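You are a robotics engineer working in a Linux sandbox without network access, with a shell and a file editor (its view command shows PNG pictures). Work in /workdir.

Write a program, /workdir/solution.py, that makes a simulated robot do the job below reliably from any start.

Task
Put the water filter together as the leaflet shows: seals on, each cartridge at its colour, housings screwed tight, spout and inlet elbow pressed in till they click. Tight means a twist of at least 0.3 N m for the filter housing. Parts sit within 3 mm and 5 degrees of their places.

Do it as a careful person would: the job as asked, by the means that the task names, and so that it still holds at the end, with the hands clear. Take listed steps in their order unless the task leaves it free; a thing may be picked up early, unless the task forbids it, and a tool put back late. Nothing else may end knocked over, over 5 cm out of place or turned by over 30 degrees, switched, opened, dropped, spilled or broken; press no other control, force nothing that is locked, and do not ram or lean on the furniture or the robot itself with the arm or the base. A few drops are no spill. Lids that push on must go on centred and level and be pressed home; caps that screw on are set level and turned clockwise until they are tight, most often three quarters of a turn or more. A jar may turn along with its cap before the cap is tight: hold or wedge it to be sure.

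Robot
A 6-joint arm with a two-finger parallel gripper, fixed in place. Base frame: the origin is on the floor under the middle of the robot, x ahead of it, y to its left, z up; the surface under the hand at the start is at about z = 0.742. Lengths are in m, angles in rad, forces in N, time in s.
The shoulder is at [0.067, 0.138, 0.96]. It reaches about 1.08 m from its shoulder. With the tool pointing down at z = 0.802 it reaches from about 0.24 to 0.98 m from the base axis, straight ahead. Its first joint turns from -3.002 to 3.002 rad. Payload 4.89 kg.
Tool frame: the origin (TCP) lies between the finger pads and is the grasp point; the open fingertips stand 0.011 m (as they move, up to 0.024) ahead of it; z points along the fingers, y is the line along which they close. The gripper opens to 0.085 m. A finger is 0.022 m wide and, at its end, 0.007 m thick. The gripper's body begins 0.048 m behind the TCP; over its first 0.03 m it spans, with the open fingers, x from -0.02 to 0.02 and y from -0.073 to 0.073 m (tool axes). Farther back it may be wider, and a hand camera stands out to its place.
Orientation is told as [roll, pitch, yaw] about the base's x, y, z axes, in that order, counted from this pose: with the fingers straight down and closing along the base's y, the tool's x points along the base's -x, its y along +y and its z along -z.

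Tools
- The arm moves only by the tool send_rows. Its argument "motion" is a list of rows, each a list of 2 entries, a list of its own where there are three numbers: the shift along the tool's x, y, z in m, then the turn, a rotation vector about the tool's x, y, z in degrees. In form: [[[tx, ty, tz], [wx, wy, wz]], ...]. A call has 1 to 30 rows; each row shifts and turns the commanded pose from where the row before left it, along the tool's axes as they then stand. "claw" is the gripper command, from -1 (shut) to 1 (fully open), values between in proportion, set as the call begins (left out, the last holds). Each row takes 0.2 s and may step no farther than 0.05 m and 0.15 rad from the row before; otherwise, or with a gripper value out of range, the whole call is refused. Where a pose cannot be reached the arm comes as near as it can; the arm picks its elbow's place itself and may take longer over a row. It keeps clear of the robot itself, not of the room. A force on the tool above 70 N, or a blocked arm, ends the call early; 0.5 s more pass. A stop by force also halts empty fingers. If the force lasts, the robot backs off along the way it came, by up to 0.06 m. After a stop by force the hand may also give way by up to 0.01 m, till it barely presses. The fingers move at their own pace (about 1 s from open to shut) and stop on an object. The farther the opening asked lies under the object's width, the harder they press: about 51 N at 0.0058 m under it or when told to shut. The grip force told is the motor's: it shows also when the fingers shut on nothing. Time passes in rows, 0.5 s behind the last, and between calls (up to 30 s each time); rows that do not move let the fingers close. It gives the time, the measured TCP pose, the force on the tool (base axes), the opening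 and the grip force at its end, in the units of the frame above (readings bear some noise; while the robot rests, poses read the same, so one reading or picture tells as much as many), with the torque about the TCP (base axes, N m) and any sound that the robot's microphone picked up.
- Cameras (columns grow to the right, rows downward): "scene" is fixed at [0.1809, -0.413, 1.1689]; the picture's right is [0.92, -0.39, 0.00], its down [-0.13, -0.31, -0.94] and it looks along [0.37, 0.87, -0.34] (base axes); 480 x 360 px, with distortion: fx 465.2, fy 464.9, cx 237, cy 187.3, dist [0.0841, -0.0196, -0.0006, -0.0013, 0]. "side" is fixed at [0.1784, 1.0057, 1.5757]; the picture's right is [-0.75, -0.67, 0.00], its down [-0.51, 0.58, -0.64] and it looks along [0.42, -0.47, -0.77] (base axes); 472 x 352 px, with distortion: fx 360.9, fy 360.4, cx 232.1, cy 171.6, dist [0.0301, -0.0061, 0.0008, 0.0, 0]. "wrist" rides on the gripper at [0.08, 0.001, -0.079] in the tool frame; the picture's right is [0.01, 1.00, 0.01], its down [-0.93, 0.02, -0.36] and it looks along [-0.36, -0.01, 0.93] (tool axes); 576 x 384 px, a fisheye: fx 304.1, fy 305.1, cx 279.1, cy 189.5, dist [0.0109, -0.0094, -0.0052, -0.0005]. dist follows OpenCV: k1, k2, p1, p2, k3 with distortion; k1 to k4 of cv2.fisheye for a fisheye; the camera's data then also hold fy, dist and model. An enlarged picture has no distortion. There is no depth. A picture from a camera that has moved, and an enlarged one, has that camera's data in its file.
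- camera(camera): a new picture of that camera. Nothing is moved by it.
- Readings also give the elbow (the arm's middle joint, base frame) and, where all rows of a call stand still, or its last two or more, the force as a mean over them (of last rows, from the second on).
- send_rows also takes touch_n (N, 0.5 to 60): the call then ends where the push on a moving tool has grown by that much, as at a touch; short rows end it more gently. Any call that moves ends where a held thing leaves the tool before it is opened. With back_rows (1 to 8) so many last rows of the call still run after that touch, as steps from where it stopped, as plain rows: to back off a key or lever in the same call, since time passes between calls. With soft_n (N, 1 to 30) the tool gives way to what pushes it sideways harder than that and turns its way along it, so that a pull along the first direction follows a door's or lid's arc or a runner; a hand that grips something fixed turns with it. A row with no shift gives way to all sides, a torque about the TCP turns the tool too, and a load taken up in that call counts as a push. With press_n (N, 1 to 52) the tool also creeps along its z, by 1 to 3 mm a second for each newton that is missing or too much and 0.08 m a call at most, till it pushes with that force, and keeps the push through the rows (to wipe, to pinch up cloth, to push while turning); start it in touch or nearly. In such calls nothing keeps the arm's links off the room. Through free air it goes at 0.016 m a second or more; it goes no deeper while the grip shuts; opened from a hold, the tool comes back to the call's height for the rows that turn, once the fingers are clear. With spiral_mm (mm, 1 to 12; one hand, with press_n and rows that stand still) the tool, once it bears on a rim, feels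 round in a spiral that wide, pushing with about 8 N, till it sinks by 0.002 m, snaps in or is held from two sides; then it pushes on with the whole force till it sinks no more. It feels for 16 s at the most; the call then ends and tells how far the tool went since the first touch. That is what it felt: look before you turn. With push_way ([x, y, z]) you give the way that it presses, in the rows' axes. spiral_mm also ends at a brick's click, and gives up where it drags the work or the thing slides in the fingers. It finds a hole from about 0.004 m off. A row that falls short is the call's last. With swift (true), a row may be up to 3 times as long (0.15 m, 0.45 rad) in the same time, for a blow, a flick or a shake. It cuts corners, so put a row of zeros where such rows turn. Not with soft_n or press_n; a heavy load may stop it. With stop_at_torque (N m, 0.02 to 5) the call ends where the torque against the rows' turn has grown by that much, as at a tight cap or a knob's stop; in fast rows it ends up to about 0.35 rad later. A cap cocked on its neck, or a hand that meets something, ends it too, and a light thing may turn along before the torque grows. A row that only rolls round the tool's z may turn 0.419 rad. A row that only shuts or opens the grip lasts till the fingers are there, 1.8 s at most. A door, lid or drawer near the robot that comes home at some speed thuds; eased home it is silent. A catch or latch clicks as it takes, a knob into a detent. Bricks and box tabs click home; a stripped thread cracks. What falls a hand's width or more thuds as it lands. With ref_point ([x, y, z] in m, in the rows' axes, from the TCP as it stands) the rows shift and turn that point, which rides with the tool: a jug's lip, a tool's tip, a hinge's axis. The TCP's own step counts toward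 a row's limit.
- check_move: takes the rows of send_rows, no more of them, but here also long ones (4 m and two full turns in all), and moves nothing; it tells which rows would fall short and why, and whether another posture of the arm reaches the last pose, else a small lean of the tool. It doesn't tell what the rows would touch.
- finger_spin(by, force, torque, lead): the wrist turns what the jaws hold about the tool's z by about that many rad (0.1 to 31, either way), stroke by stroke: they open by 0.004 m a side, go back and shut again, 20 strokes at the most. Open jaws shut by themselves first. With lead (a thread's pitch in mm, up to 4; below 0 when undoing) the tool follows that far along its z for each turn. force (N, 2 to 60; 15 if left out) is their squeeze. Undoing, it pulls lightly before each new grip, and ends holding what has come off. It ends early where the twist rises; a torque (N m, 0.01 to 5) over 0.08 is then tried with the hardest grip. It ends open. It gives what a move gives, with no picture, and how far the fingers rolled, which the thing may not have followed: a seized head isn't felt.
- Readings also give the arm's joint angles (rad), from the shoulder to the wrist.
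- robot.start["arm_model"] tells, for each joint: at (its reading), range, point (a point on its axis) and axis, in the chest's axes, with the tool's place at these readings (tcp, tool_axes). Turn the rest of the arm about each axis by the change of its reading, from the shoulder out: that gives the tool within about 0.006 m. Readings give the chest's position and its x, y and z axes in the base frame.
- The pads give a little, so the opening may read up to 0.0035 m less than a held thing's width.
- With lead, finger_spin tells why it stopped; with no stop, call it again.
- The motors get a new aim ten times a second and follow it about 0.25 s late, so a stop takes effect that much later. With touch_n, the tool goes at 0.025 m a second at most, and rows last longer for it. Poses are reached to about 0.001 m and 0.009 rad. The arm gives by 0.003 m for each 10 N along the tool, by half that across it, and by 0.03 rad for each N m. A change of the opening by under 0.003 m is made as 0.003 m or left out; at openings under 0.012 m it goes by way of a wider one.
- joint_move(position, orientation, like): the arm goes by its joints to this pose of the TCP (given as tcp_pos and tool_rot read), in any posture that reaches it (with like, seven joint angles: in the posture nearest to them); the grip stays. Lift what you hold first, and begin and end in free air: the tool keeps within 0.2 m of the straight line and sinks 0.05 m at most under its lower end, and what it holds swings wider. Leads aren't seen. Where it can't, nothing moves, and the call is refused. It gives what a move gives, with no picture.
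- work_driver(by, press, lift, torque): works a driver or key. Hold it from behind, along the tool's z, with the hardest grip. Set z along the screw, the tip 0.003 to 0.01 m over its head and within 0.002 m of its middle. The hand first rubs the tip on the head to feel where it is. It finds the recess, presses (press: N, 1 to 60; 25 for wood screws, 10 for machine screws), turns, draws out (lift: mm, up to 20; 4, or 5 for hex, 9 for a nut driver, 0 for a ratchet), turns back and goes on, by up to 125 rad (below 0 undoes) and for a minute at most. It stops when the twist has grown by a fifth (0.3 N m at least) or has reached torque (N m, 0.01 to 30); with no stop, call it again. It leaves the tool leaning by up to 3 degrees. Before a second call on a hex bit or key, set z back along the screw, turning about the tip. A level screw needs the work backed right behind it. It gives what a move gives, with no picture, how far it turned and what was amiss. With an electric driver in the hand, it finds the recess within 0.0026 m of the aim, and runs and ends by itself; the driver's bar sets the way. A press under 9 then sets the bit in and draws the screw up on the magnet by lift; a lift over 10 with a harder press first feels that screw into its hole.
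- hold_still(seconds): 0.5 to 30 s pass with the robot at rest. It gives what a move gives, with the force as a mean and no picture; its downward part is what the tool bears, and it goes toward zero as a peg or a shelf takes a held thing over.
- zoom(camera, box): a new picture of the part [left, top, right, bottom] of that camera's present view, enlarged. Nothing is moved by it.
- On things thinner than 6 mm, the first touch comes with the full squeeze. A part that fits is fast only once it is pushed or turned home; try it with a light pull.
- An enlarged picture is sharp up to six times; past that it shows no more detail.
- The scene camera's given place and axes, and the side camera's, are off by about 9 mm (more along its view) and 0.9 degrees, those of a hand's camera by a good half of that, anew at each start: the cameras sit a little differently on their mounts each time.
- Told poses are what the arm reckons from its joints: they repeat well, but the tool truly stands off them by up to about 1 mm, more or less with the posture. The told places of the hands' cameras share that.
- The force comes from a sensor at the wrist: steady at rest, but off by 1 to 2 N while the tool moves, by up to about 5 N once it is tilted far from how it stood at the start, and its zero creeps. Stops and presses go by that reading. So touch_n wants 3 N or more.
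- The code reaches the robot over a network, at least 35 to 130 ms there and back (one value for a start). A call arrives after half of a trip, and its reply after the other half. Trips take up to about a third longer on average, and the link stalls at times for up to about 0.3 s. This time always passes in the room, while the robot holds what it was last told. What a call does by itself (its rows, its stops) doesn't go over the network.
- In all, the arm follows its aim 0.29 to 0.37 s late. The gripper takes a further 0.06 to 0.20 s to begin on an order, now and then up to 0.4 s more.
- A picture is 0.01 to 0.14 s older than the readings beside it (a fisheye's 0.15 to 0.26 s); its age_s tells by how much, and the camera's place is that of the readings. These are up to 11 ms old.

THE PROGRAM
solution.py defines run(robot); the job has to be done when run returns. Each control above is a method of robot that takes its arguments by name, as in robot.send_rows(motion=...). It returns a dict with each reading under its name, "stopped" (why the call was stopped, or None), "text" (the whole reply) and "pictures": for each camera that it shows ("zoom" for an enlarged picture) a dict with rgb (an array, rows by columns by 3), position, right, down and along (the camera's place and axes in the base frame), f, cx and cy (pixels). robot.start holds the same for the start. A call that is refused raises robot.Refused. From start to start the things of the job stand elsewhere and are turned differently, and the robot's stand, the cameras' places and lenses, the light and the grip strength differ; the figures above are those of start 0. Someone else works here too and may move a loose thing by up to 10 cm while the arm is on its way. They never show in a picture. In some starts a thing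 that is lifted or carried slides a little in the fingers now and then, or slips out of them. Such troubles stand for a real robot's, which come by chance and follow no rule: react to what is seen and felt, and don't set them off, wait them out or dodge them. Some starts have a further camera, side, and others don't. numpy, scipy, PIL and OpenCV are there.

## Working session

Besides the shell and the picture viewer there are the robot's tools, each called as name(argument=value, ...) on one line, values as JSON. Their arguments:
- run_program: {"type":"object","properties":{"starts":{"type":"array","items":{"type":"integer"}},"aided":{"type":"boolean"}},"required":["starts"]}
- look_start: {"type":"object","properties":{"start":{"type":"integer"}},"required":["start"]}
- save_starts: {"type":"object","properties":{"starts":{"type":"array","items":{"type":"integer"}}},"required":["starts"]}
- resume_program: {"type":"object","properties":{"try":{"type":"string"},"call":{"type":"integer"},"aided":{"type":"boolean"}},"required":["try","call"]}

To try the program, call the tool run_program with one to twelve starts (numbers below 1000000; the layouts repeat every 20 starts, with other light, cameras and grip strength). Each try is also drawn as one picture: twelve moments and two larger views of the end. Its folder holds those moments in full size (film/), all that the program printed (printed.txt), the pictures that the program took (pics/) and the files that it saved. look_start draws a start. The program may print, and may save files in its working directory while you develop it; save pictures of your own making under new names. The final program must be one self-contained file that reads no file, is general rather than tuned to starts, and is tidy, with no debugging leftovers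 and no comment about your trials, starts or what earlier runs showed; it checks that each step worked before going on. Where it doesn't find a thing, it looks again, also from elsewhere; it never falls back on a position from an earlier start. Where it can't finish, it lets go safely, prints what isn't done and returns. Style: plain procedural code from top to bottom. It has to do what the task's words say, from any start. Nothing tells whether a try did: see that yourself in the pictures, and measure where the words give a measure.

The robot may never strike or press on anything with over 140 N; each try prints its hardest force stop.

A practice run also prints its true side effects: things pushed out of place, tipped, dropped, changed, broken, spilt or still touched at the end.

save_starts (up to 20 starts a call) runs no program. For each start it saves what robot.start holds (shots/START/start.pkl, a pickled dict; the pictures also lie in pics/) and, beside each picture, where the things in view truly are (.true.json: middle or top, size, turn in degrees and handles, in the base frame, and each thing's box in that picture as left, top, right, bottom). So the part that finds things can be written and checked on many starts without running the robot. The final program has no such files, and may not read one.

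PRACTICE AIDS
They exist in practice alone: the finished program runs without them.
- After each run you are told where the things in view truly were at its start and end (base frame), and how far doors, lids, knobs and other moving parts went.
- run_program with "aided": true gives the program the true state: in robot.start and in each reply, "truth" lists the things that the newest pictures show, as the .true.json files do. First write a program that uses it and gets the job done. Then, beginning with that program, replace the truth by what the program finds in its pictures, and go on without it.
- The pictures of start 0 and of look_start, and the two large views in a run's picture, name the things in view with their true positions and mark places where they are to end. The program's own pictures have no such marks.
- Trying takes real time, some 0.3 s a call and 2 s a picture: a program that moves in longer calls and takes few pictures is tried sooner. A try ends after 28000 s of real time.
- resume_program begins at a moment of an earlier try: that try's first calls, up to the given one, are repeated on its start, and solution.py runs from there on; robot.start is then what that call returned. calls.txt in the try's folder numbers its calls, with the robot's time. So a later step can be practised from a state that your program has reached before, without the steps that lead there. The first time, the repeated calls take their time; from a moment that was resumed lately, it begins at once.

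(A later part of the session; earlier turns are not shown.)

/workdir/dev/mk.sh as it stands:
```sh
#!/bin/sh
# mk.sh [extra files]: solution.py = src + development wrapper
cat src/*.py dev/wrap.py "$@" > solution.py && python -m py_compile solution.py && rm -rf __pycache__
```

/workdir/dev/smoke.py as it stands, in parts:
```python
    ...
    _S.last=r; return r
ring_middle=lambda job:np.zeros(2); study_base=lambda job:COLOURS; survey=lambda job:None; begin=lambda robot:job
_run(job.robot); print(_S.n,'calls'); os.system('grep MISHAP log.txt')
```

```bash
cd /workdir && cat src/60_steps.py
```

```text
# ---------------------------------------------------------------- taking and setting down

def touch(job, goal, force=5.0, step=0.002):
    """Moves towards a pose until the tool meets something, and tells whether it did."""
    return bool(slide(job, goal, step, touch_n=force)["stopped"])


def press(job, force, rows=8, **options):
    """Pushes straight down."""
    follow(job, [job.tool] * rows, press_n=force, push_way=(job.tool[:3, :3].T @ -UP).tolist(), **options)


def grip(job, width, soft=False):
    """Shuts the fingers on something of this width; what is soft is squeezed only a little."""
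    with suppress(RuntimeError):            # a jolt as the part settles between the pads does no harm
        set_fingers(job, soft * 0.77 * width)
    if abs(job.reading["opening"] - width) > 0.004:
        raise RuntimeError("the fingers did not get a proper hold")


def held_pose(job):
    """Where the thing in the hand is, provided that it still is in the hand."""
    job.load.pose = job.tool @ inv(job.grasp)
    if job.reading["opening"] < 0.5 * job.hold.width:
        raise RuntimeError(f"the {name_of(job.load)} has slipped out")
    return job.load.pose


def take(job, thing, grasp):
    """Picks a part up, after a last look that it is still there."""
    tool = thing.pose @ grasp.pose
    job.tried.append(tool)
    travel(job, tool @ shift(z=-0.05), grasp.opening)
    settle(job, tool @ shift(z=-0.05))
    pause(job)
    view = close_view(job, middle_of(job, thing), SIGHT[thing.kind])
    if fit(job, thing, [view], (1.5, 1.5, 1, 0.02, 0.02, 0.03), reach=2).support < 0.4:
        raise RuntimeError(f"the {name_of(thing)} is not where it was")
    job.hold = grasp
    if touch(job, tool @ shift(z=-0.008), 6, 0.005):
        raise RuntimeError("the hand met something on its way")
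    settle(job, tool @ shift(z=-0.008))
    if touch(job, tool @ shift(z=0.002 * (thing.kind == "seal")), 3.5, 0.001):
        slide(job, job.tool @ shift(z=-0.0005))
    if (inv(tool) @ job.tool)[2, 3] < -0.004:
        raise RuntimeError("the fingers stopped short of their hold")
    grip(job, grasp.width, soft=thing.kind == "seal")
    job.load, job.grasp, thing.seat = thing, grasp.pose @ shift(z=(inv(tool) @ job.tool)[2, 3]), None
    slide(job, above(job.tool, 0.005))
    if touch(job, above(job.tool, 0.035), 15, 0.005):
        raise RuntimeError(f"the {name_of(thing)} is caught")
    held_pose(job)


def let_go(job):
    """Opens the fingers and draws the hand back along them."""
    set_fingers(job, job.hold.opening)
    job.load = job.hold = None
    slide(job, job.tool @ shift(z=-0.05), 0.01)


def ring_middle(job):
    """Where the middle of the seal in the hand lies, in its own axes (mm), while the grip bends it out of round."""
    pause(job)
    view = close_view(job, held_pose(job)[:3, 3], 0.8 * SIGHT["seal"])
    ways, radii = spokes(UP, 48), np.arange(14, 38, 0.5)
    places = project(job, view, on_part(job, held_pose(job), radii[:, None, None] * ways + UP))
    red = ndimage.gaussian_filter1d(sampled(tints(view.rgb)[..., 0] > 0.55, places), 5, axis=0, mode="constant")
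    if (red.max(0) > 0.4).mean() < 0.2:
        job.load = None
        raise RuntimeError("the seal has slipped out")
    x, y, _ = ways.T
    terms, bulge, shape = np.c_[x, y, x * x - y * y, 2 * x * y], radii[red.argmax(0)] - 25.5, np.zeros(4)
    for tolerance in (8, 4, 2, 1):
        weighted = terms.T * (red.max(0) > 0.4) / (1 + ((bulge - terms @ shape) / tolerance) ** 2)
        shape = np.linalg.solve(weighted @ terms + np.eye(4), weighted @ bulge)
    return shape[:2]


def base_has_moved(job):
    """Compares the base with what the camera shows of it from here, and measures it again where they disagree."""
    seen = fit(job, job.base, [wide_view(job)], (3, 3, 0.3, 0, 0, 0.02))
    if seen.shown < 60 or seen.support > 0.45 and norm(seen.pose - job.base.pose, axis=0) @ [0.15, 0, 0, 1] < 0.004:
        return False
    locate_base(job)
    return True


def count_as_seated(job, thing, seat):
    """From now on the part goes with the base, turned about its axis as it is."""
    thing.seat = seat @ turn("z", heading((inv(job.base.pose @ seat) @ thing.pose)[:3, 0]))
    thing.pose = job.base.pose @ thing.seat


def wrench(reading):
    return np.array([reading["ft_force"], reading["wrist_torque"]])


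def feel_for_seat(job, goal):
    """Lowers the thing in the hand until it has entered its seat.

    It may have slid along the pads. Where it bears on a rim, the hand goes on to the likeliest offset
    that is left, going also by the side on which it bears, which the torque at the wrist tells.
    """
    kind, tool = job.load.kind, goal @ job.grasp
    rim, entered = ((level[kind] - RELEASE[kind]) * job.mm for level in (ENTRY, ENTERED))
    catch, lead = {"cartridge": (2.3, 0), "housing": (3.5, 0.06)}.get(kind, (1.2, -0.12))
    along, across = np.mgrid[-14:14.1:0.5, -4:4.1:0.5]
    offsets = apply(turn("z", heading(tool[:3, 1])), np.dstack([across, along, 0 * along])) * MM
    odds, offset = 1 / (1 + (along / 3) ** 2) / (1 + (across / 1.3) ** 2) ** 2, np.zeros(3)
    for _ in range(20):
        settle(job, shift(*offset) @ above(tool, (job.tool - tool)[2, 3]))
        free, force = wrench(pause(job)), np.zeros(3)
        touch(job, shift(*offset) @ tool, 3.5, 0.0012)
        while (job.tool - tool)[2, 3] > entered and force[2] < (7 if kind == "housing" else 12):
            force, torque = wrench(slide(job, above(job.tool, -0.001), rest=3)) - free
        if (job.tool - tool)[2, 3] < entered + 0.002:
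            return
        line = job.tool[:3, 3] + np.cross(force, torque) / (force @ force) - above(goal, rim)[:3, 3]
        side = np.clip((line - force * line[2] / force[2]) / MM, -12, 12)
        odds *= np.where(norm(offsets - offset, axis=2) < catch * MM, 0.01, np.exp(lead * unit(offsets - offset) @ side))
        offset = offsets.reshape(-1, 3)[ndimage.gaussian_filter(odds, catch).argmax()]
        tool = above(tool, max((job.tool - tool)[2, 3] - rim, 0))
        slide(job, above(job.tool, 0.009))
    raise RuntimeError(f"the {name_of(job.load)} does not find its seat")


def set_on_base(job, seat, goal):
    """Carries the thing in the hand over its seat, lowers it until it is in or on, and lets go."""
    thing, on_base = job.load, inv(job.base.pose) @ goal
    entry = (ENTRY[thing.kind] - RELEASE[thing.kind]) * job.mm
    job.tried.append(goal @ job.grasp)
    travel(job, above(goal, entry + 0.02) @ job.grasp)
    pause(job)
    if base_has_moved(job):
        goal = job.base.pose @ on_base
        travel(job, above(goal, entry + 0.02) @ job.grasp)
    if thing.kind == "seal":
        job.grasp = shift(*(-job.mm * ring_middle(job))) @ job.grasp
        settle(job, above(goal, entry + 0.005) @ job.grasp)
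        touch(job, goal @ job.grasp, 3.5)
    else:
        feel_for_seat(job, goal)
    held_pose(job)
    count_as_seated(job, thing, seat)
    let_go(job)


def set_on_table(job, goal):
    thing = job.load
    travel(job, above(goal, 0.03) @ job.grasp)
    held_pose(job)
    touch(job, above(goal, -0.005) @ job.grasp, 3.5)
    thing.pose = held_pose(job)
    let_go(job)


def drag_out(job, thing):
    """Draws a part that the fingers cannot get round towards the open table, with the fingertips astride its top."""
    tree, points = obstacles(job, thing), on_part(job, thing.pose, SKINS[thing.kind])
    way = max(spokes(UP, 24), key=lambda way: np.sort(tree.query(points[::3] + 0.01 * way)[0])[:len(points) // 12].mean())
    crest = points[points[:, 2] > points[:, 2].max() - 0.003]
    top = crest[np.argmax(crest @ way)] if thing.kind == "seal" else crest.mean(0)
    opening = {"cartridge": 0.014, "housing": 0.022}.get(thing.kind, 0.0)
    hand = hand_balls(job, opening)
    tools = [shift(*top) @ turn("z", heading(way)) @ turn("y", lean * DEG) @ turn("z", side * DEG) @ FINGERS_DOWN
             @ shift(z=-fingertip(opening)) for lean in (0, 15, 30) for side in (90, -90, 0, 180)]
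    for tool in tools:
        if min(line_clearance(job, tree, shift(*end) @ tool, tool, hand, 0.006) for end in (0.04 * UP, 0.045 * way)) > 0.001:
            travel(job, above(tool, 0.04), opening)
            settle(job, above(tool, 0.015))
            touch(job, above(tool, -0.006), 5, 0.001)
            press(job, 7)
            touch(job, shift(*(0.045 * way)) @ job.tool, 25, 0.0015)
            slide(job, above(job.tool, 0.04), 0.005)
            return
    raise RuntimeError(f"the hand cannot get at the {name_of(thing)}")


def put_aside(job, thing, seat=None):
    cost, grasp, goal = move_aside(job, thing, seat)
    if cost == np.inf:
        drag_out(job, thing)
    else:
        take(job, thing, grasp)
        set_on_table(job, goal)
    locate(job, thing)


def lying_on(job, thing):
    """The loose fittings that rest on a thing."""
    under = on_part(job, thing.pose, SKINS[thing.kind])
    return [other for other in others(job, thing) if other.kind in PORT_X and other.seat is None
            and cKDTree(on_part(job, other.pose, SKINS[other.kind])).query(under + 0.008 * UP)[0].min() < 0.003]


def at_seat(job, thing, seat):
    off = inv(job.base.pose @ seat) @ thing.pose
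    return norm(off[:2, 3]) < 0.005 and off[2, 3] < ENTERED[thing.kind] * job.mm and tilt_of(off) < 0.45


def bring(job, thing, seat):
    """Gets a part from wherever it is onto its seat."""
    locate(job, thing)
    if at_seat(job, thing, seat):
        count_as_seated(job, thing, seat)
        return
    check_neighbours(job, thing)
    for other in lying_on(job, thing):
        locate(job, other)
        put_aside(job, other)
        locate(job, thing)
    cost, grasp, goal = move_to_seat(job, thing, seat)
    for bearable in (6, 20, 20):
        if cost > bearable:
            put_aside(job, thing, seat)
            cost, grasp, goal = move_to_seat(job, thing, seat)
    if cost == np.inf:
        raise RuntimeError(f"the hand has no room to set the {name_of(thing)} on the base")
    take(job, thing, grasp)
    set_on_base(job, seat, goal)


# ---------------------------------------------------------------- making the parts fast

TIGHT = 0.6         # N m: twice the twist that is asked for


def hand_over(job, thing, height, opening, angles=range(0, 360, 15)):
    """The pose from straight above with the most room, the fingertips at a height (mm) on a part's axis."""
    tree, hand = obstacles(job, thing), hand_balls(job, opening)
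    tools = [above(thing.pose, height * job.mm + fingertip(opening)) @ turn("z", angle * DEG) @ FINGERS_DOWN
             for angle in angles]
    gaps = [min(line_clearance(job, tree, above(tool, 0.03), tool, hand, steps=1), 0.008) for tool in tools]
    options = [(gap - 0.0003 * abs(joints_for(job.arm, tool)[5] - job.joints[5]), tool)
               for gap, tool in zip(gaps, tools) if gap > -0.001]
    if not options:
        raise RuntimeError(f"the hand has no room over the {name_of(thing)}")
    return max(options, key=lambda option: option[0])[1]


def push_home(job, thing, top, force):
    """Presses on a part with the shut fingertips; tells how far it then stands proud."""
    tool = hand_over(job, thing, top, 0.0)
    travel(job, above(tool, 0.035), 0.0)
    settle(job, above(tool, 0.018))
    if not touch(job, above(tool, -0.005), 4):
        raise RuntimeError(f"the {name_of(thing)} is not on its seat")
    press(job, force, 12)
    press(job, 4)
    proud = job.tool[2, 3] - tool[2, 3]
    slide(job, above(tool, 0.035), 0.01)
    return proud


def ease_down(job, seal, side):
    """Strokes the side of a seal that has caught on the neck's rim outwards and down, with the shut fingertips."""
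    beside = seal.pose @ turn("z", side) @ shift(22.5 * job.mm + 0.013)
    tool, outwards = hand_over(job, posed(seal, beside), 4, 0.0, (0, 180)), shift(*(0.005 * beside[:3, 0]))
    travel(job, inv(outwards) @ above(tool, 0.04), 0.0)
    settle(job, inv(outwards) @ above(tool, 0.024))
    touch(job, inv(outwards) @ tool, 4)
    press(job, 6, 4)
    slide(job, outwards @ job.tool, 0.001)
    touch(job, above(tool, -0.002), 12)
    slide(job, above(tool, 0.04), 0.01)


def seat_seal(job, seal):
    """Pushes the seal down round its neck, and sees that it lies flat there."""
    opening = 46 * job.mm + 0.0035
    cocked = [turn("z", angle * DEG) @ shift(z=8 * job.mm) @ turn("y", 0.3) for angle in range(0, 360, 45)]
    for _ in range(3):
        for angles in ((0, 180), (90, 270)):
            tool = hand_over(job, seal, 4, opening, angles)
            travel(job, above(tool, 0.04), opening)
            settle(job, above(tool, 0.024))
            touch(job, above(tool, -0.002), 8, 0.003)
            slide(job, above(tool, 0.04), 0.01)
        views = look_at(job, seal.pose[:3, 3], 0.09, 3)
        home = fit(job, job.base, views).pose @ seal.seat
        seen = max((fit(job, posed(seal, home @ way), views) for way in [np.eye(4)] + cocked),
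                   key=lambda guess: guess.support - 0.15 * tilt_of(guess.pose))
        off = inv(home) @ seen.pose
        if seen.support < 0.6 or norm(off[:2, 3]) > 0.008:
            break
        if norm(off[:3, 3]) < 0.0028 and tilt_of(off) < 4 * DEG:
            return
        ease_down(job, seal, heading(-off[:3, 2]))
    raise RuntimeError("the seal does not lie flat round its neck")


def seat_cartridge(job, cartridge):
    if not any(push_home(job, cartridge, 96, 52) < bearable for bearable in (0.0012, 0.0025)):
        raise RuntimeError(f"the {name_of(cartridge)} does not go home")


def screw_stroke(job):
    """Turns the wrist clockwise as far as it goes, or until the housing is tight; gives the twist that was reached.

    The hand presses down meanwhile, so that the base cannot turn along. Where the twist rises, it goes step by step.
    """
    twists, careful = [0.0], 0
    press(job, 10, 4)
    while twists[-1] < TIGHT and job.joints[5] < 2.75 and sum(np.array(twists) > 0.3) < 25:
        if twists[-1] > 0.15 or careful > 0:
            step = 0.03 if twists[-1] > 0.3 else 0.08
            twists.append(follow(job, [job.tool @ turn("z", step)] * 3, press_n=11)["wrist_torque"][2])
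            careful -= 1
        elif follow(job, [job.tool @ turn("z", angle) for angle in np.arange(0.2, 2.96 - job.joints[5], 0.2)],
                    press_n=10, stop_at_torque=0.13)["stopped"]:
            press(job, 11)
            careful = 12
    return max(twists)


def screw_tight(job, housing):
    """Takes a housing from above and screws it down, stroke by stroke."""
    width = 53.5 * job.mm
    job.hold = SimpleNamespace(width=width, opening=width + 0.014)
    tool = housing.pose @ shift(z=93 * job.mm + fingertip(width)) @ FINGERS_DOWN
    tool = next(pose @ turn("z", -2.9 - joints[5]) for pose in (tool, tool @ turn("z", 1))
                if (joints := joints_for(job.arm, pose)) is not None)
    travel(job, above(tool, 0.045), job.hold.opening)
    settle(job, above(tool, 0.03))
    if touch(job, tool, 6, 0.004):
        raise RuntimeError("the fingers do not go over the housing")
    for _ in range(6):
        settle(job, tool)
        grip(job, width)
        reached = screw_stroke(job)
        press(job, 1, 4)
        set_fingers(job, job.hold.opening)
        if reached >= TIGHT or job.joints[5] < 2.75:
            break
        tool = above(tool, np.clip(job.tool[2, 3] - tool[2, 3], -0.003, 0))
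        follow(job, [tool @ turn("z", angle) for angle in np.linspace(job.joints[5] + 2.9, 0, 17)])
    slide(job, above(job.tool, 0.045), 0.01)
    job.hold = None
    locate_base(job)
    if reached < 0.4 or push_home(job, housing, 104.5, 5) > 0.0025:
        raise RuntimeError("the housing is not screwed down")


def measure_turn(job, fitting, seat):
    """Looks how a fitting stands in its port; tells by what angle it points amiss."""
    views = look_at(job, on_part(job, job.base.pose, (0.85 * PORT_X[fitting.kind], -15, 40)), 0.11, 2)
    base = fit(job, job.base, views, (3, 3, 0.3, 0, 0, 0.02))
    if base.support > ENOUGH["base"]:
        believe(job, job.base, base)
    guesses = [fit(job, posed(fitting, fitting.pose @ turn("z", angle * DEG)), views, (0.7, 0.7, 2, 0.03, 0.03, 0.2),
                   fitting.pose) for angle in (0, 6, -6, 15, -15, 30, -30)]
    believe(job, fitting, max(guesses, key=lambda guess: guess.support - 0.12 * norm(guess.pose - fitting.pose)))
    if fitting.support < 0.5:
        raise RuntimeError(f"the {name_of(fitting)} does not stand in its port")
    count_as_seated(job, fitting, seat)
    return heading((inv(seat) @ fitting.seat)[:3, 0])


def click_in(job, fitting, seat):
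    """Turns a fitting in its port until it points as the leaflet shows, and presses it in until it clicks.

    The elbow is pressed on its top. The spout, whose top lies off its axis, is pushed in the grip;
    the pads set its bend more truly than the camera can measure it.
    """
    for _ in range(8):
        amiss = measure_turn(job, fitting, seat) / DEG
        if job.clicked and abs(amiss) < (4 if fitting.kind == "elbow" else 9):
            return
        if fitting.kind == "elbow" and abs(amiss) < 2:
            push_home(job, fitting, 50, 52)
            continue
        plan = turning_plan(job, obstacles(job, fitting), fitting, seat)
        if not plan:
            raise RuntimeError(f"the hand has no room to turn the {name_of(fitting)}")
        _, job.hold, rest = plan[min(plan, key=lambda angle: abs(angle - amiss))]
        tool = above(fitting.pose @ job.hold.pose, 0.001)
        travel(job, tool @ shift(z=-0.05), job.hold.opening)
        settle(job, tool @ shift(z=-0.04))
        if touch(job, tool, 5, 0.004):
            raise RuntimeError(f"the fingers do not go over the {name_of(fitting)}")
        settle(job, tool)
        grip(job, job.hold.width)
        goal = fitting.pose @ turn("z", (rest - amiss) * DEG)
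        follow(job, [fitting.pose @ turn("z", angle * DEG) @ inv(fitting.pose) @ job.tool
                     for angle in np.linspace(0, rest - amiss, int(abs(rest - amiss) / 3.5) + 2)])
        fitting.pose = goal
        count_as_seated(job, fitting, seat)
        if fitting.kind == "spout" and abs(amiss) < 7:
            for force in (20, 35, 52):
                if not job.clicked:
                    press(job, force, 10)
            press(job, 1)
        let_go(job)
    raise RuntimeError(f"the {name_of(fitting)} has not clicked in the right way round")
```

```bash
cd /workdir && cat src/70_run.py && cat src/10_head.py src/20_arm.py
```

```text
# ---------------------------------------------------------------- the job

def begin(robot):
    """What is known before anything has been looked for."""
    kit = [new_thing(kind) for kind in ["base"] + ["holder"] * 2 + ["seal"] * 3]
    kit += [new_thing("cartridge", colour) for colour in COLOURS[::-1]]
    kit += [new_thing(kind) for kind in ["elbow"] + ["housing"] * 3 + ["spout"]]
    job = SimpleNamespace(
        robot=robot, arm=arm_geometry(robot.start), random=np.random.default_rng(0), things=kit, base=kit[0],
        mm=MM, table=0.742, bracket=np.eye(4), table_tint=None, overview=[],
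        walls=np.zeros((0, 3)), leaflet=np.zeros((1, 3)), rack=np.zeros((1, 3)),
        load=None, grasp=None, hold=None, clicked=False, tried=[])
    note(job, robot.start)
    pictures = robot.start["pictures"]
    job.camera = inv(job.tool) @ camera_pose(pictures["wrist"])
    job.lens = view_from(job, pictures["wrist"])
    scene = camera_pose(pictures["scene"])              # it is aimed a little above the middle of the work
    job.middle = (scene[:3, 3] + scene[:3, 2] * (job.table + 0.11 - scene[2, 3]) / scene[2, 2])[:2]
    return job


def withdraw(job):
    """After a mishap: draws the hand back, and lays what it still holds on an open place."""
    pause(job, 2)
    thing = job.load
    if thing is not None and job.reading["opening"] > 0.5 * job.hold.width:
        with suppress(RuntimeError):
            touch(job, above(job.tool, (ENTRY[thing.kind] + 15) * job.mm), 30, 0.005)
            tree = obstacles(job)
            for spot in free_spots(job, tree, thing)[:40]:
                goal = turn("z", heading(spot) - heading(job.tool[:3, 3])) @ held_pose(job)
                goal = shift(*(spot - goal[:2, 3]), job.table - lowest(job, thing.kind, goal)) @ goal
                if awkwardness(job, tree, goal, job.hold, 0.03) < np.inf:
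                    set_on_table(job, goal)
                    break
    with suppress(RuntimeError):
        if job.hold is not None:
            let_go(job)
        touch(job, above(job.tool, np.clip(job.table + 0.2 - job.tool[2, 3], 0.01, 0.06)), 30, 0.005)
    job.load = job.hold = None


def install(job, thing, seat):
    """Puts a part on the base and makes it fast; after a mishap it looks for the part and starts again."""
    job.clicked, job.tried = False, []
    for _ in range(5):
        try:
            bring(job, thing, seat)
            if thing.kind in PORT_X:
                click_in(job, thing, seat)
            else:
                {"seal": seat_seal, "cartridge": seat_cartridge, "housing": screw_tight}[thing.kind](job, thing)
            return
        except (RuntimeError, job.robot.Refused) as mishap:
            print(f"Mishap with the {name_of(thing)}: {mishap}")
            thing.seat = None
            withdraw(job)
            locate_base(job)
    raise RuntimeError(f"the {name_of(thing)} could not be fitted")


def run(robot):
    job = begin(robot)
    steps = [(kind, x, height, 0) for kind, height in (("seal", 0.5), ("cartridge", 0), ("housing", 5)) for x in NECK_X]
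    steps += [(kind, PORT_X[kind], PORT_HEIGHT - STEM_LENGTH, angle) for kind, angle in (("elbow", 180), ("spout", -90))]
    try:
        labels = dict(zip(NECK_X, study_base(job)))
        survey(job)
        while steps:
            kind, x, height, angle = steps[0]
            thing = next(thing for thing in job.things if thing.kind == kind and thing.seat is None
                         and thing.colour in (None, labels.get(x)))
            install(job, thing, shift(x * job.mm, 0, height * job.mm) @ turn("z", angle * DEG))
            steps.pop(0)
        print("The water filter is assembled.")
    except (RuntimeError, robot.Refused) as trouble:
        print(f"Stopped: {trouble}. Not done: {', '.join(step[0] for step in steps)}.")
        withdraw(job)
"""Assembles the three-stage water filter: seals, cartridges, housings, inlet elbow, spout."""
from contextlib import suppress
from copy import copy
from itertools import groupby, islice, permutations
from types import SimpleNamespace

import cv2
import numpy as np
from numpy.linalg import inv, norm
from scipy import ndimage
from scipy.spatial import ConvexHull, cKDTree
from scipy.spatial.transform import Rotation

MM = 0.001
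DEG = np.pi / 180
FULL_OPENING = 0.085
UP = np.array([0.0, 0.0, 1.0])
FINGERS_DOWN = np.diag([-1.0, 1.0, -1.0, 1.0])


# ---------------------------------------------------------------- poses

def shift(x=0.0, y=0.0, z=0.0):
    pose = np.eye(4)
    pose[:3, 3] = x, y, z
    return pose


def turn(axis, angle):
    i, j = {"x": (1, 2), "y": (2, 0), "z": (0, 1)}[axis]
    pose = np.eye(4)
    pose[i, i] = pose[j, j] = np.cos(angle)
    pose[j, i], pose[i, j] = np.sin(angle), -np.sin(angle)
    return pose


def twist(vector):
    pose = np.eye(4)
    pose[:3, :3] = Rotation.from_rotvec(vector).as_matrix()
    return pose


def rotation_vector(pose):
    return Rotation.from_matrix(pose[:3, :3]).as_rotvec()


def apply(pose, points):
    return np.asarray(points, float) @ pose[:3, :3].T + pose[:3, 3]


def unit(vectors):
    return vectors / (norm(vectors, axis=-1, keepdims=True) + 1e-12)


def above(pose, height):
    return shift(z=height) @ pose


def heading(vector):
    return np.arctan2(vector[1], vector[0])


def wrapped(angle):
    return (angle + np.pi) % (2 * np.pi) - np.pi


def tilt_of(pose):
    """Angle between a pose's z and the vertical."""
    return np.arccos(np.clip(pose[2, 2], -1, 1))


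def between(start, goal, share):
    step = inv(start) @ goal
    return start @ shift(*(share * step[:3, 3])) @ twist(share * rotation_vector(step))


# ---------------------------------------------------------------- shapes of the parts
# Sizes are in mm for a kit of nominal size; the kit's true size is measured on its base.
# A part is a list of cones. Its z runs up from the end that goes onto the base, and the
# elbow's arm and the spout's neck point along its x.

def cone(start, end, radius, end_radius=None, bore=0.0, rims=(0, 1)):
    """Ends are points, or heights on the z axis; rims tells which ends show an edge."""
    ends = [np.array([0, 0, e] if np.isscalar(e) else e, float) for e in (start, end)]
    return SimpleNamespace(ends=ends, radii=(radius, end_radius or radius), bore=bore, rims=rims,
                           axis=unit(ends[1] - ends[0]), length=norm(ends[1] - ends[0]))


NECK_X = (-85.0, 0.0, 85.0)
PORT_X = {"elbow": -149.9, "spout": 149.9}
LABEL = np.array([[-35.04, -49.45, 0.45], [35.04, -49.45, 0.45], [35.04, -33.25, 0.45], [-35.04, -33.25, 0.45]])
PLATE_HEIGHT = 36.0
NECK_HEIGHT = 16.0
SPIGOT_HEIGHT = 22.0
PORT_HEIGHT = 18.0
STEM_LENGTH = 16.0
COLOURS = ("white", "blue", "black")

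STEM = [cone(0, 1.5, 3.9, 5.1, rims=(0,)), cone(1.5, STEM_LENGTH, 5.1, rims=())]
BEND = [(25.9 * (1 - np.cos(a)), 0, 116.4 + 25.9 * np.sin(a)) for a in np.linspace(0, np.pi, 7)]
TUBE = [(0, 0, 58)] + BEND + [(51.8, 0, 104.4)]
SHAPES = {
    "seal": [cone(0, 3.5, 27.5, bore=23.5)],
    "cartridge": [cone(0, 96, 18, bore=6.4)],
    "housing": [cone(0, 18, 27.1), cone(18, 98, 26, rims=()), cone(98, 104.5, 26, 22.4, rims=(1,))],
    "elbow": STEM + [cone(16, 48.3, 8.8), cone(48.3, 50, 8.8, 7, rims=()),
                     cone((0, 0, 40), (21.9, 0, 40), 7.4, rims=(1,)),
                     cone((21.9, 0, 40), (26, 0, 40), 5.9, rims=(1,))],
    "spout": STEM + [cone(16, 52, 11.2), cone(52, 58, 11.2, 5, rims=())]
    + [cone(a, b, 4.4, rims=(1,) if b == TUBE[-1] else ()) for a, b in zip(TUBE, TUBE[1:])],
    "base": [cone((x, 0, 0), (x, 0, NECK_HEIGHT), 22.5, bore=19.6) for x in NECK_X]
    + [cone((x, 0, 0), (x, 0, SPIGOT_HEIGHT), 6) for x in NECK_X]
    + [cone((x, 0, 0), (x, 0, PORT_HEIGHT), 10.15) for x in PORT_X.values()],
    "holder": [cone(14, 32, 12, bore=5.6)],
}
BOXES = {"base": ((-177, -56, -PLATE_HEIGHT), (177, 56, 0)), "holder": ((-38, -42, 1), (38, 42, 14))}


def spokes(axis, count):
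    """Unit vectors spread evenly round an axis."""
    first = unit(np.cross(axis, [0.01, 1.0, 0.02]))
    angles = np.arange(count)[:, None] * 2 * np.pi / count
    return np.cos(angles) * first + np.sin(angles) * np.cross(axis, first)


def lattice(low, high, spacing):
    """Points that fill a box, its corners included."""
    ticks = [np.linspace(a, b, int(np.ceil(abs(b - a) / spacing - 1e-6)) + 1) for a, b in zip(low, high)]
    return np.stack(np.meshgrid(*ticks, indexing="ij"), -1).reshape(-1, len(low))


def skin(kind, spacing=3.5):
    """Points on the surface of a shape."""
    points = []
    if kind in BOXES:
        block = lattice(*BOXES[kind], spacing)
        points.append(block[np.isclose(block[:, None], BOXES[kind]).any((1, 2))])
    for c in SHAPES[kind]:
        rings = [(t, c.radii[0] + t * (c.radii[1] - c.radii[0]))
                 for t in np.linspace(0, 1, int(c.length / spacing) + 2)]
        rings += [(t, r) for t in c.rims for r in np.arange(c.bore, c.radii[t] - 1, spacing)]
        points += [c.ends[0] + t * c.length * c.axis + r * spokes(c.axis, int(2 * np.pi * r / spacing) + 1)
                   for t, r in rings]
    return np.vstack(points)


SKINS = {kind: skin(kind) for kind in SHAPES}
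CORNERS = {kind: points[ConvexHull(points).vertices] for kind, points in SKINS.items()}
MIDDLES = {kind: (points.min(0) + points.max(0)) / 2 for kind, points in SKINS.items()}


def inside(kind, points, margin=0.0, solid=False):
    """Which points lie in a shape that is grown by the margin; solid fills its bores."""
    result = np.zeros(points.shape[:-1], bool)
    if kind in BOXES:
        result |= ((points + margin > BOXES[kind][0]) & (points - margin < BOXES[kind][1])).all(-1)
    for c in SHAPES[kind]:
        along = (points - c.ends[0]) @ c.axis
        off = np.sqrt(np.abs(((points - c.ends[0]) ** 2).sum(-1) - along ** 2))
        result |= ((abs(along - c.length / 2) < c.length / 2 + margin) & (solid | (off > c.bore - margin))
                   & (off < c.radii[0] + (c.radii[1] - c.radii[0]) * along / c.length + margin))
    return result


def on_part(job, pose, points):
    """Where points of a shape lie when the part has this pose."""
    return apply(pose, np.asarray(points, float) * job.mm)


def middle_of(job, thing):
    return on_part(job, thing.pose, MIDDLES[thing.kind])


def lowest(job, kind, poses):
    """Height of a part's lowest point for each pose."""
    return (poses[..., 2, :3] @ CORNERS[kind].T).min(-1) * job.mm + poses[..., 2, 3]


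def new_thing(kind, colour=None):
    """seat is a part's pose in the base's axes, once it is on the base."""
    return SimpleNamespace(kind=kind, colour=colour, pose=None, seat=None, support=0.0, tag=object())


def posed(thing, pose):
    """The same thing, imagined in another pose."""
    guess = copy(thing)
    guess.pose = pose
    return guess


def others(job, *things):
    """All else whose place is known, except what is in the hand."""
    tags = [thing.tag for thing in (job.load, *things) if thing]
    return [other for other in job.things if other.pose is not None and other.tag not in tags]


# ---------------------------------------------------------------- the arm and the room it needs

def arm_geometry(start):
    """Link lengths and joint ranges, from the robot's own model."""
    model = start["arm_model"]
    used = [0, 1, 3, 4, 5, 6]
    point, axis = np.array(model["point"])[used], np.array(model["axis"])[used]
    limits = np.array(model["range"])[used] + [0.08, -0.08]
    limits[2] = 0.3, 2.76                   # short of a straight elbow, and of a folded one
    limits[4] = 0.4, 2.5                    # short of a singular wrist, and of the hand meeting the forearm
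    return SimpleNamespace(
        shoulder=point[0] + start["chest position"], limits=limits,
        upper=norm(np.cross(point[2] - point[1], axis[1])), fore=norm(np.cross(point[3] - point[2], axis[1])),
        offset=(point[4] - point[0]) @ axis[1], wrist=abs((point[5] - point[4]) @ axis[4]),
        hand=(model["tcp"] - point[4]) @ axis[5])


def joints_for(arm, pose):
    """Joint angles for a tool pose, elbow up; None where it is out of reach."""
    centre = pose[:3, 3] - arm.hand * pose[:3, 2] - arm.shoulder
    radius = np.hypot(centre[0], centre[1])
    if radius < 0.22:
        return None
    pan = heading(centre) - np.arcsin(arm.offset / radius)
    m = turn("z", -pan) @ pose @ FINGERS_DOWN
    pitch, lean, roll = np.arctan2(m[0, 2], m[2, 2]), np.arcsin(m[1, 2]), -np.arctan2(m[1, 0], m[1, 1])
    out = np.sqrt(radius ** 2 - arm.offset ** 2) - arm.wrist * np.cos(pitch)
    up = centre[2] + arm.wrist * np.sin(pitch)
    cosine = (out ** 2 + up ** 2 - arm.upper ** 2 - arm.fore ** 2) / (2 * arm.upper * arm.fore)
    if abs(cosine) > 1:
        return None
    elbow = np.arccos(cosine)
    lift = np.arctan2(out, up) - np.arctan2(arm.fore * np.sin(elbow), arm.upper + arm.fore * cosine)
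    joints = np.array([pan, lift, elbow, lift + elbow - pitch, np.pi / 2 + lean, roll])
    return joints if np.all((joints > arm.limits[:, 0]) & (joints < arm.limits[:, 1])) else None


def link_poses(arm, joints):
    """Poses of the elbow, of the forearm's end and of the tool."""
    elbow = shift(*arm.shoulder) @ turn("z", joints[0]) @ turn("y", joints[1]) @ shift(z=arm.upper)
    wrist = elbow @ turn("y", joints[2]) @ shift(z=arm.fore) @ turn("y", -joints[3])
    tool = (wrist @ shift(arm.wrist, arm.offset) @ turn("x", np.pi / 2 - joints[4]) @ turn("z", -joints[5])
            @ FINGERS_DOWN @ shift(z=arm.hand))
    return elbow, wrist, tool


def fingertip(opening):
    """How far the fingertips stand ahead of the TCP."""
    return np.sqrt(0.057 ** 2 - (opening / 2 - 0.0055) ** 2) - 0.0325


def balls(low, high, margin=0.0):
    """Balls (x, y, z, radius) that fill a box."""
    low, high = np.array(low, float), np.array(high, float)
    radius = (high - low).min() / 2
    centres = lattice(low + radius, high - radius, 1.2 * radius)
    return np.c_[centres, np.full(len(centres), radius + margin)]


def hand_balls(job, opening, load=None, grasp=None):
    """Balls round the hand in the tool's axes, with the thing that it holds by that grasp."""
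    y, z = opening / 2 / MM, fingertip(opening) / MM
    finger = np.vstack([balls((-11, y, z - 38), (11, y + 7.5, z)),
                        np.c_[lattice((-10.5, y + 0.5, z - 0.5), (10.5, y + 7, z - 0.5), 7), np.full(8, 0.5)],
                        balls((-8, y + 6.5, z - 43), (8, y + 14.5, z - 5.5)),
                        balls((-14, y - 1, z - 58), (14, y + 33.5, z - 40), 1.5),
                        balls((-19, y / 2 + 28, -78), (19, y / 2 + 52, z - 54), 2),
                        balls((-19, 40, -98), (19, y / 4 + 63, -66), 3)])
    body = np.vstack([balls((-19, -40, -100), (19, 40, -48), 2), balls((-62, -16, -128), (-36, 16, -82), 7),
                      balls((-40, -40, -305), (40, 40, -92), 10),
                      [[*(job.camera[:3, 3] / MM + [4, 0, -10]), 26], [55, 0, -108, 18]]])
    spheres = np.vstack([finger, finger * [1, -1, 1, 1], body]) * MM
    if load is None:
        return spheres
    points = on_part(job, inv(grasp), SKINS[load.kind][::5])
    return np.vstack([spheres, np.c_[points, np.zeros(len(points))]])


def obstacles(job, *ignored):
    """Points on everything that stands on the table."""
    clouds = [on_part(job, thing.pose, SKINS[thing.kind]) for thing in others(job, *ignored)]
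    return cKDTree(np.vstack(clouds + [job.leaflet, job.rack]), balanced_tree=False, compact_nodes=False)


def clearance(job, tree, pose, hand, floor=0.0):
    """Least gap between the arm and the room or its own stand at a tool pose, counted up to 2 cm; -1 where out of reach.

    The gap to the table counts as larger by floor, since the table's height is well known.
    """
    joints = joints_for(job.arm, pose)
    if joints is None:
        return -1.0
    elbow, wrist, _ = link_poses(job.arm, joints)
    links = np.vstack([np.linspace(elbow[:3, 3], wrist[:3, 3], 13),
                       apply(wrist, [[0, -0.025, 0], [0, 0.05, 0], [0, 0.1, 0], [-0.025, job.arm.offset, 0],
                                     [0.04, job.arm.offset, 0]])])
    in_hand = apply(pose, hand[:, :3])
    centres, radii = np.vstack([in_hand, links]), np.r_[hand[:, 3], np.full(len(links), 0.05)]
    to_walls = job.walls[:, 2] - in_hand[:, :2] @ job.walls[:, :2].T - hand[:, 3:]
    pan, lift = joints[:2]
    to_stand = min(pan + 1.85 + 0.5 * max(lift - 0.45, 0), max(0.45 - pan, lift + 0.22),
                   (pose[:2, 3] - job.arm.shoulder[:2]) @ [np.cos(pan), np.sin(pan)] - 0.18)
    gap = min((centres[:, 2] - radii).min() - job.table + floor, to_walls.min(initial=0.02), max(to_stand, to_stand / 12))
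    for group in (radii < 0.012, radii >= 0.012):
        if gap > -0.01:
            distance = tree.query(centres[group], distance_upper_bound=radii[group].max() + 0.02)[0]
            gap = min(gap, (distance - radii[group]).min())
    return gap


def line_clearance(job, tree, start, goal, hand, floor=0.0, steps=4):
    gap = 1.0
    for share in np.linspace(1, 0, steps + 1) ** 0.5:
        gap = min(gap, clearance(job, tree, between(start, goal, share), hand, floor))
        if gap < -0.005:
            break
    return gap


# ---------------------------------------------------------------- moving

def note(job, reading):
    job.reading = reading
    job.clicked |= "snap" in reading["text"]
    roll, pitch, yaw = reading["tool_rot"]
    job.tool = shift(*reading["tcp_pos"]) @ turn("z", yaw) @ turn("y", pitch) @ turn("x", roll) @ FINGERS_DOWN
    job.joints = np.delete(reading["joint angles"], 2)
    return reading


def rows_through(job, poses):
    steps = [inv(a) @ b for a, b in zip([job.tool] + poses, poses)]
    return [[step[:3, 3].tolist(), (rotation_vector(step) / DEG).tolist()] for step in steps]


def follow(job, poses, opening=None, **options):
    """Takes the tool through the poses, one a row. A stop that was not asked for is a mishap."""
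    if opening is not None:
        options["claw"] = float(np.clip(2 * opening / FULL_OPENING - 1, -1, 1))
    while poses:
        reply = note(job, job.robot.send_rows(motion=rows_through(job, poses[:30]), **options))
        stopped = reply["stopped"] = reply["stopped"] or reply.get("out of reach, approached as far as the arm can")
        if not stopped:
            poses = poses[30:]
        elif "left the tool" in stopped and job.load is None:
            poses = poses[np.argmin([norm(pose - job.tool) for pose in poses[:30]]):]
        elif "left the tool" in stopped or options.keys() <= {"claw"}:
            raise RuntimeError(stopped.split(";")[0])
        else:
            break
    return job.reading


def slide(job, goal, step=0.02, turn_step=0.1, rest=0, **options):
    """Moves the tool along a straight line."""
    way = inv(job.tool) @ goal
    count = int(max(norm(way[:3, 3]) / step, norm(rotation_vector(way)) / turn_step)) + 1
    poses = [between(job.tool, goal, (i + 1) / count) for i in range(count)]
    return follow(job, poses + [goal] * rest, **options)


def settle(job, goal):
    """Moves to a pose along a straight line and takes out what error remains."""
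    for _ in range(3):
        error = inv(job.tool) @ goal
        if norm(error[:3, 3]) < 0.7 * MM and norm(rotation_vector(error)) < 0.012:
            break
        slide(job, goal)


def raised(job, joints, level, reach):
    """Joint angles that bring the tool up to a level over the table and in to that reach, clear of the arm's stand."""
    _, wrist, tool = link_poses(job.arm, joints)
    rise, out = max(job.table + level - tool[2, 3], 0), (tool[:3, 3] - job.arm.shoulder) * (1 - UP)
    if rise == 0 and norm(out) <= reach:
        return joints
    result = joints_for(job.arm, shift(*(rise * UP - max(norm(out) - reach, 0) * unit(out))) @ tool)
    if result is None:
        return joints - np.array([0, 1, 0, 1, 0, 0]) * min(rise / norm((wrist[:3, 3] - job.arm.shoulder)[:2]), 0.6)
    upright = max(-0.19 - result[1], 0)
    return result + [max(-1.75 - result[0], 0), upright, -upright, 0, 0, 0]


def route_through(job, corners):
    """Tool poses, a row's step apart, along straight lines between joint angles."""
    route = [job.tool]
    for a, b in zip(corners, corners[1:]):
        fine = [link_poses(job.arm, q)[2] for q in np.linspace(a, b, int(np.abs(b - a).sum() / 0.012) + 1)]
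        for pose in fine[1:]:
            step = inv(route[-1]) @ pose
            if pose is fine[-1] or norm(step[:3, 3]) > 0.032 or np.trace(step) < 2 + 2 * np.cos(0.125):
                route.append(pose)
    return route[1:]


def in_reach(job, route):
    rows = rows_through(job, route[::-(len(route) // 30 + 1)][::-1])
    return "fall short" not in job.robot.check_move(motion=rows)["text"]


def travel(job, goal, opening=None):
    """Moves through free air by the joints, arching as high and as far in as the things and the walls demand."""
    last = joints_for(job.arm, goal)
    if last is None:
        raise RuntimeError("a pose is out of reach")
    tree = obstacles(job)
    hand = hand_balls(job, max(opening or 0, job.reading["opening"]), job.load, job.grasp)
    at_ends = min([gap for pose in (job.tool, goal) if (gap := clearance(job, tree, pose, hand)) > -1] + [0.015])
    arches = [(level, np.inf) for level in (0.0, 0.15, 0.21, 0.27, 0.33, 0.4)] + [(0.33, 0.55), (0.33, 0.38)]
    arches = arches[2 * (norm(goal[:2, 3] - job.tool[:2, 3]) > 0.15):]
    ahead = np.r_[np.clip((job.joints[0] + last[0]) / 2, -1.4, 0.2), 0, 1.8, 1.8, np.pi / 2, (job.joints[5] + last[5]) / 2]
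    widest, best = min(at_ends, 0) - 0.004, None
    for level, reach in arches + [(0.21, None), (0.33, None)]:
        first, second = (raised(job, joints, level, np.inf) for joints in (job.joints, last))
        inner = [raised(job, joints, 0, reach) for joints in (first, second)] if reach else [ahead]
        route = route_through(job, [job.joints, first, *inner, second, last]) + [goal]
        narrowest = min(gap for pose in route if (gap := clearance(job, tree, pose, hand)) > -1)
        if narrowest > widest and in_reach(job, route):
            widest, best = narrowest, route
        if widest >= at_ends - 0.001:
            break
    if best is None:
        raise RuntimeError("there is no free way for the arm")
    follow(job, best, opening)


def set_fingers(job, opening):
    return follow(job, [job.tool] * 3, opening)["opening"]


def pause(job, seconds=0.5):
    return note(job, job.robot.hold_still(seconds=seconds))
```

```bash
cd /workdir && sed -i 's/^study_base=lambda job:COLOURS;/ring_middle=lambda job:np.zeros(2); study_base=lambda job:COLOURS;/' dev/smoke.py && dev/mk.sh && timeout 550 python dev/smoke.py 2>&1 | tail -20 | cut -c1-250; cat dev/lib.py
```

```text
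   0 c386 MISHAP the housing is not screwed down ['screw_tight'] (536.6 -153.5 987.9) t156 0.06757677091408792 [0, 0, 0]
Mishap with the housing: the housing is not screwed down
The water filter is assembled.
817 calls
import glob,sys,pickle,time
sys.path.insert(0,'dev')
from util import *
exec(compile(''.join(open(f).read() for f in sorted(glob.glob('src/*.py'))),'/tmp/all.py','exec'))
open('/tmp/all.py','w').write(''.join(open(f).read() for f in sorted(glob.glob('src/*.py'))))
def blank(st):
    job=SimpleNamespace(arm=arm_geometry(st),mm=MM,table=.742,things=[],rack=np.zeros((1,3)),walls=np.zeros((0,3)),load=None,clicked=False,tried=[],hold=None,grasp=None,bracket=np.eye(4),table_tint=None,overview=[],leaflet=np.zeros((1,3)),random=np.random.default_rng(0))
    note(job,st); job.camera=inv(job.tool)@camera_pose(st['pictures']['wrist']); job.lens=view_from(job,st['pictures']['wrist']); return job
def dataset(s):
    D=pickle.load(open(glob.glob(f'runs/0[12][09]_start{s}/data.pkl')[-1],'rb')); job=blank(D['start'])
    def mk(raw): note(job,{'text':'',**raw[1]}); return view_from(job,raw[0])
    D['mk']=mk; return job,D
def calibrated(s):
    job,D=dataset(s); V=[D['mk'](r) for r in D['survey']]; f=f'/tmp/cal{s}.pkl'
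    B=[t for t in D['truth'] if t['name']=='filter base'][0]
    base=posed(new_thing('base'),shift(*B['centre'][:2],.778)@turn('z',B['yaw']*DEG)); job.things=[base]; job.base=base
    if not os.path.exists(f):
        C=[D['mk'](r) for r in D['base']]
        for W,reach in ((V,12),(C,8),(C,1)): base.pose,sup=fit(job,base,W,(30,30,30,0,0,.2),reach=reach,calibrate=True)
        pickle.dump((base.pose,job.mm,job.bracket),open(f,'wb'))
    base.pose,job.mm,job.bracket=pickle.load(open(f,'rb')); job.table=base.pose[2,3]-36*job.mm; job.overview=V
    T=np.vstack([v.tint[::3,::3].reshape(-1,3) for v in V]); job.white=np.median(T[T[:,2]>np.percentile(T[:,2],97)],0)
    return job,D,V
def drawn(job,v,g,z=1,pad=25,col=(255,0,255)):
    u=project(job,v,on_part(job,g.pose,outline(g.kind,apply(inv(g.pose),eye_of(job,v)[:3,3])/job.mm,g.pose[2,:3])[:,:3]))
    im=cv2.resize(v.rgb.astype(np.uint8),None,fx=z,fy=z); dots(im,u*z+(z-1)/2,col,.8)
    u=project(job,v,on_part(job,g.pose,CORNERS[g.kind])); h=int((np.ptp(u,axis=0).max()+2*pad)*z); return cv2.getRectSubPix(im,(h,h),tuple((u.min(0)+u.max(0))*z/2))
def replay(run,n=None,tag=''):
    """job state saved at or before call n of a run, and a function view(n)"""
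    d=glob.glob(f'runs/{run}*')[0]; F=sorted(glob.glob(d+f'/state_*{tag}.pkl')); f=[f for f in F if n is None or int(f.split('_')[-2])<=n][-1]
    job=SimpleNamespace(**pickle.load(open(f,'rb'))); job.file=f; job.tried=getattr(job,'tried',[]); job.arm.limits[2]=.3,2.76; job.arm.limits[4]=.4,2.5; R={r[0]:r for r in pickle.load(open(d+'/views.pkl','rb'))}; job.overview=[]
    def view(k):
        _,pic,rd,tr=R[k]; j=copy(job); note(j,{'text':'',**rd}); v=view_from(j,{**pic,'rgb':cv2.imdecode(pic['rgb'],1)}); v.truth=tr; v.n=k; return v
    job.lens=view(min(R)); view.all=sorted(R); view.after=lambda n,c:[view(k) for k in view.all if k>n and view.all.index(k)<[i for i,q in enumerate(view.all) if q>n][0]+c]
    return job,view
def fresh(run):
    """job as at the start of a run, with the first tour's views"""
    job,view=replay(run); n=int(open(glob.glob(f'runs/{run}*')[0]+'/log.txt').readline().split()[1][1:])
    job.mm,job.table,job.bracket,job.table_tint,job.load=MM,.742,np.eye(4),None,None; job.leaflet=job.rack=np.zeros((1,3)); job.random=np.random.default_rng(0)
    for t in job.things: t.pose=t.seat=None
    R=pickle.load(open(glob.glob(f'runs/{run}*')[0]+'/views.pkl','rb'))[0]; view_from(job,{**R[1],'rgb':cv2.imdecode(R[1]['rgb'],1)})
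    job.overview=[view(k) for k in view.all if 0<k<=n]; map_walls(job,job.overview); view.n=n
    return job,view
def marked(job,v,g):
    """outline points: green where an edge was met, magenta where not"""
    m=showing(job,v,g); e,_=seen_outline(job,g,v); u=project(job,v,on_part(job,g.pose,e[:,:3])); im=v.rgb.astype(np.uint8).copy(); dots(im,u[sampled(m,u)>.99],(255,0,255),1)
    k=match_edges(job,g,v,m,.7,0)
    if k:
        u=project(job,v,on_part(job,g.pose,k.points)); ok=abs(((u-k.seen)*k.normal).sum(1))/k.per_mm<max(.6,1/k.per_mm); dots(im,u[ok],(0,255,0),1)
    return im
def seat_of(job,kind,i=0):
    x,h,a={'seal':(NECK_X[i],.5,0),'cartridge':(NECK_X[i],0,0),'housing':(NECK_X[i],5,0),'elbow':(PORT_X['elbow'],2,180),'spout':(PORT_X['spout'],2,-90)}[kind]
    return shift(x*job.mm,0,h*job.mm)@turn('z',a*DEG)
def tell(th,m):
    return 'inf' if m[1] is None else '%.1f(w%.0f h%.0f lean %.0f>%.0f)'%(m[0],m[1].width*1e3,1e3*apply(m[1].pose,[0,0,.015])[2],*(tilt_of(p@m[1].pose@FINGERS_DOWN)/DEG for p in (th.pose,m[2])))
def plan(job,th,seat):
    t=time.time(); m=move_to_seat(job,th,seat); s=tell(th,m)
    if m[0]>6:
        try:
            a=move_aside(job,th,seat); s+=' aside '+tell(th,a); p=a[2]
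            if th.kind in PORT_X: p=laid_at(job,th.kind,p@turn('z',-np.arctan(p[2,0]/p[2,1])),middle_of(job,posed(th,p))[:2])
            s+=' then '+tell(posed(th,p),move_to_seat(job,posed(th,p),seat))
        except RuntimeError: s+=' STUCK'
    return s+' %.0fs'%(time.time()-t)
```

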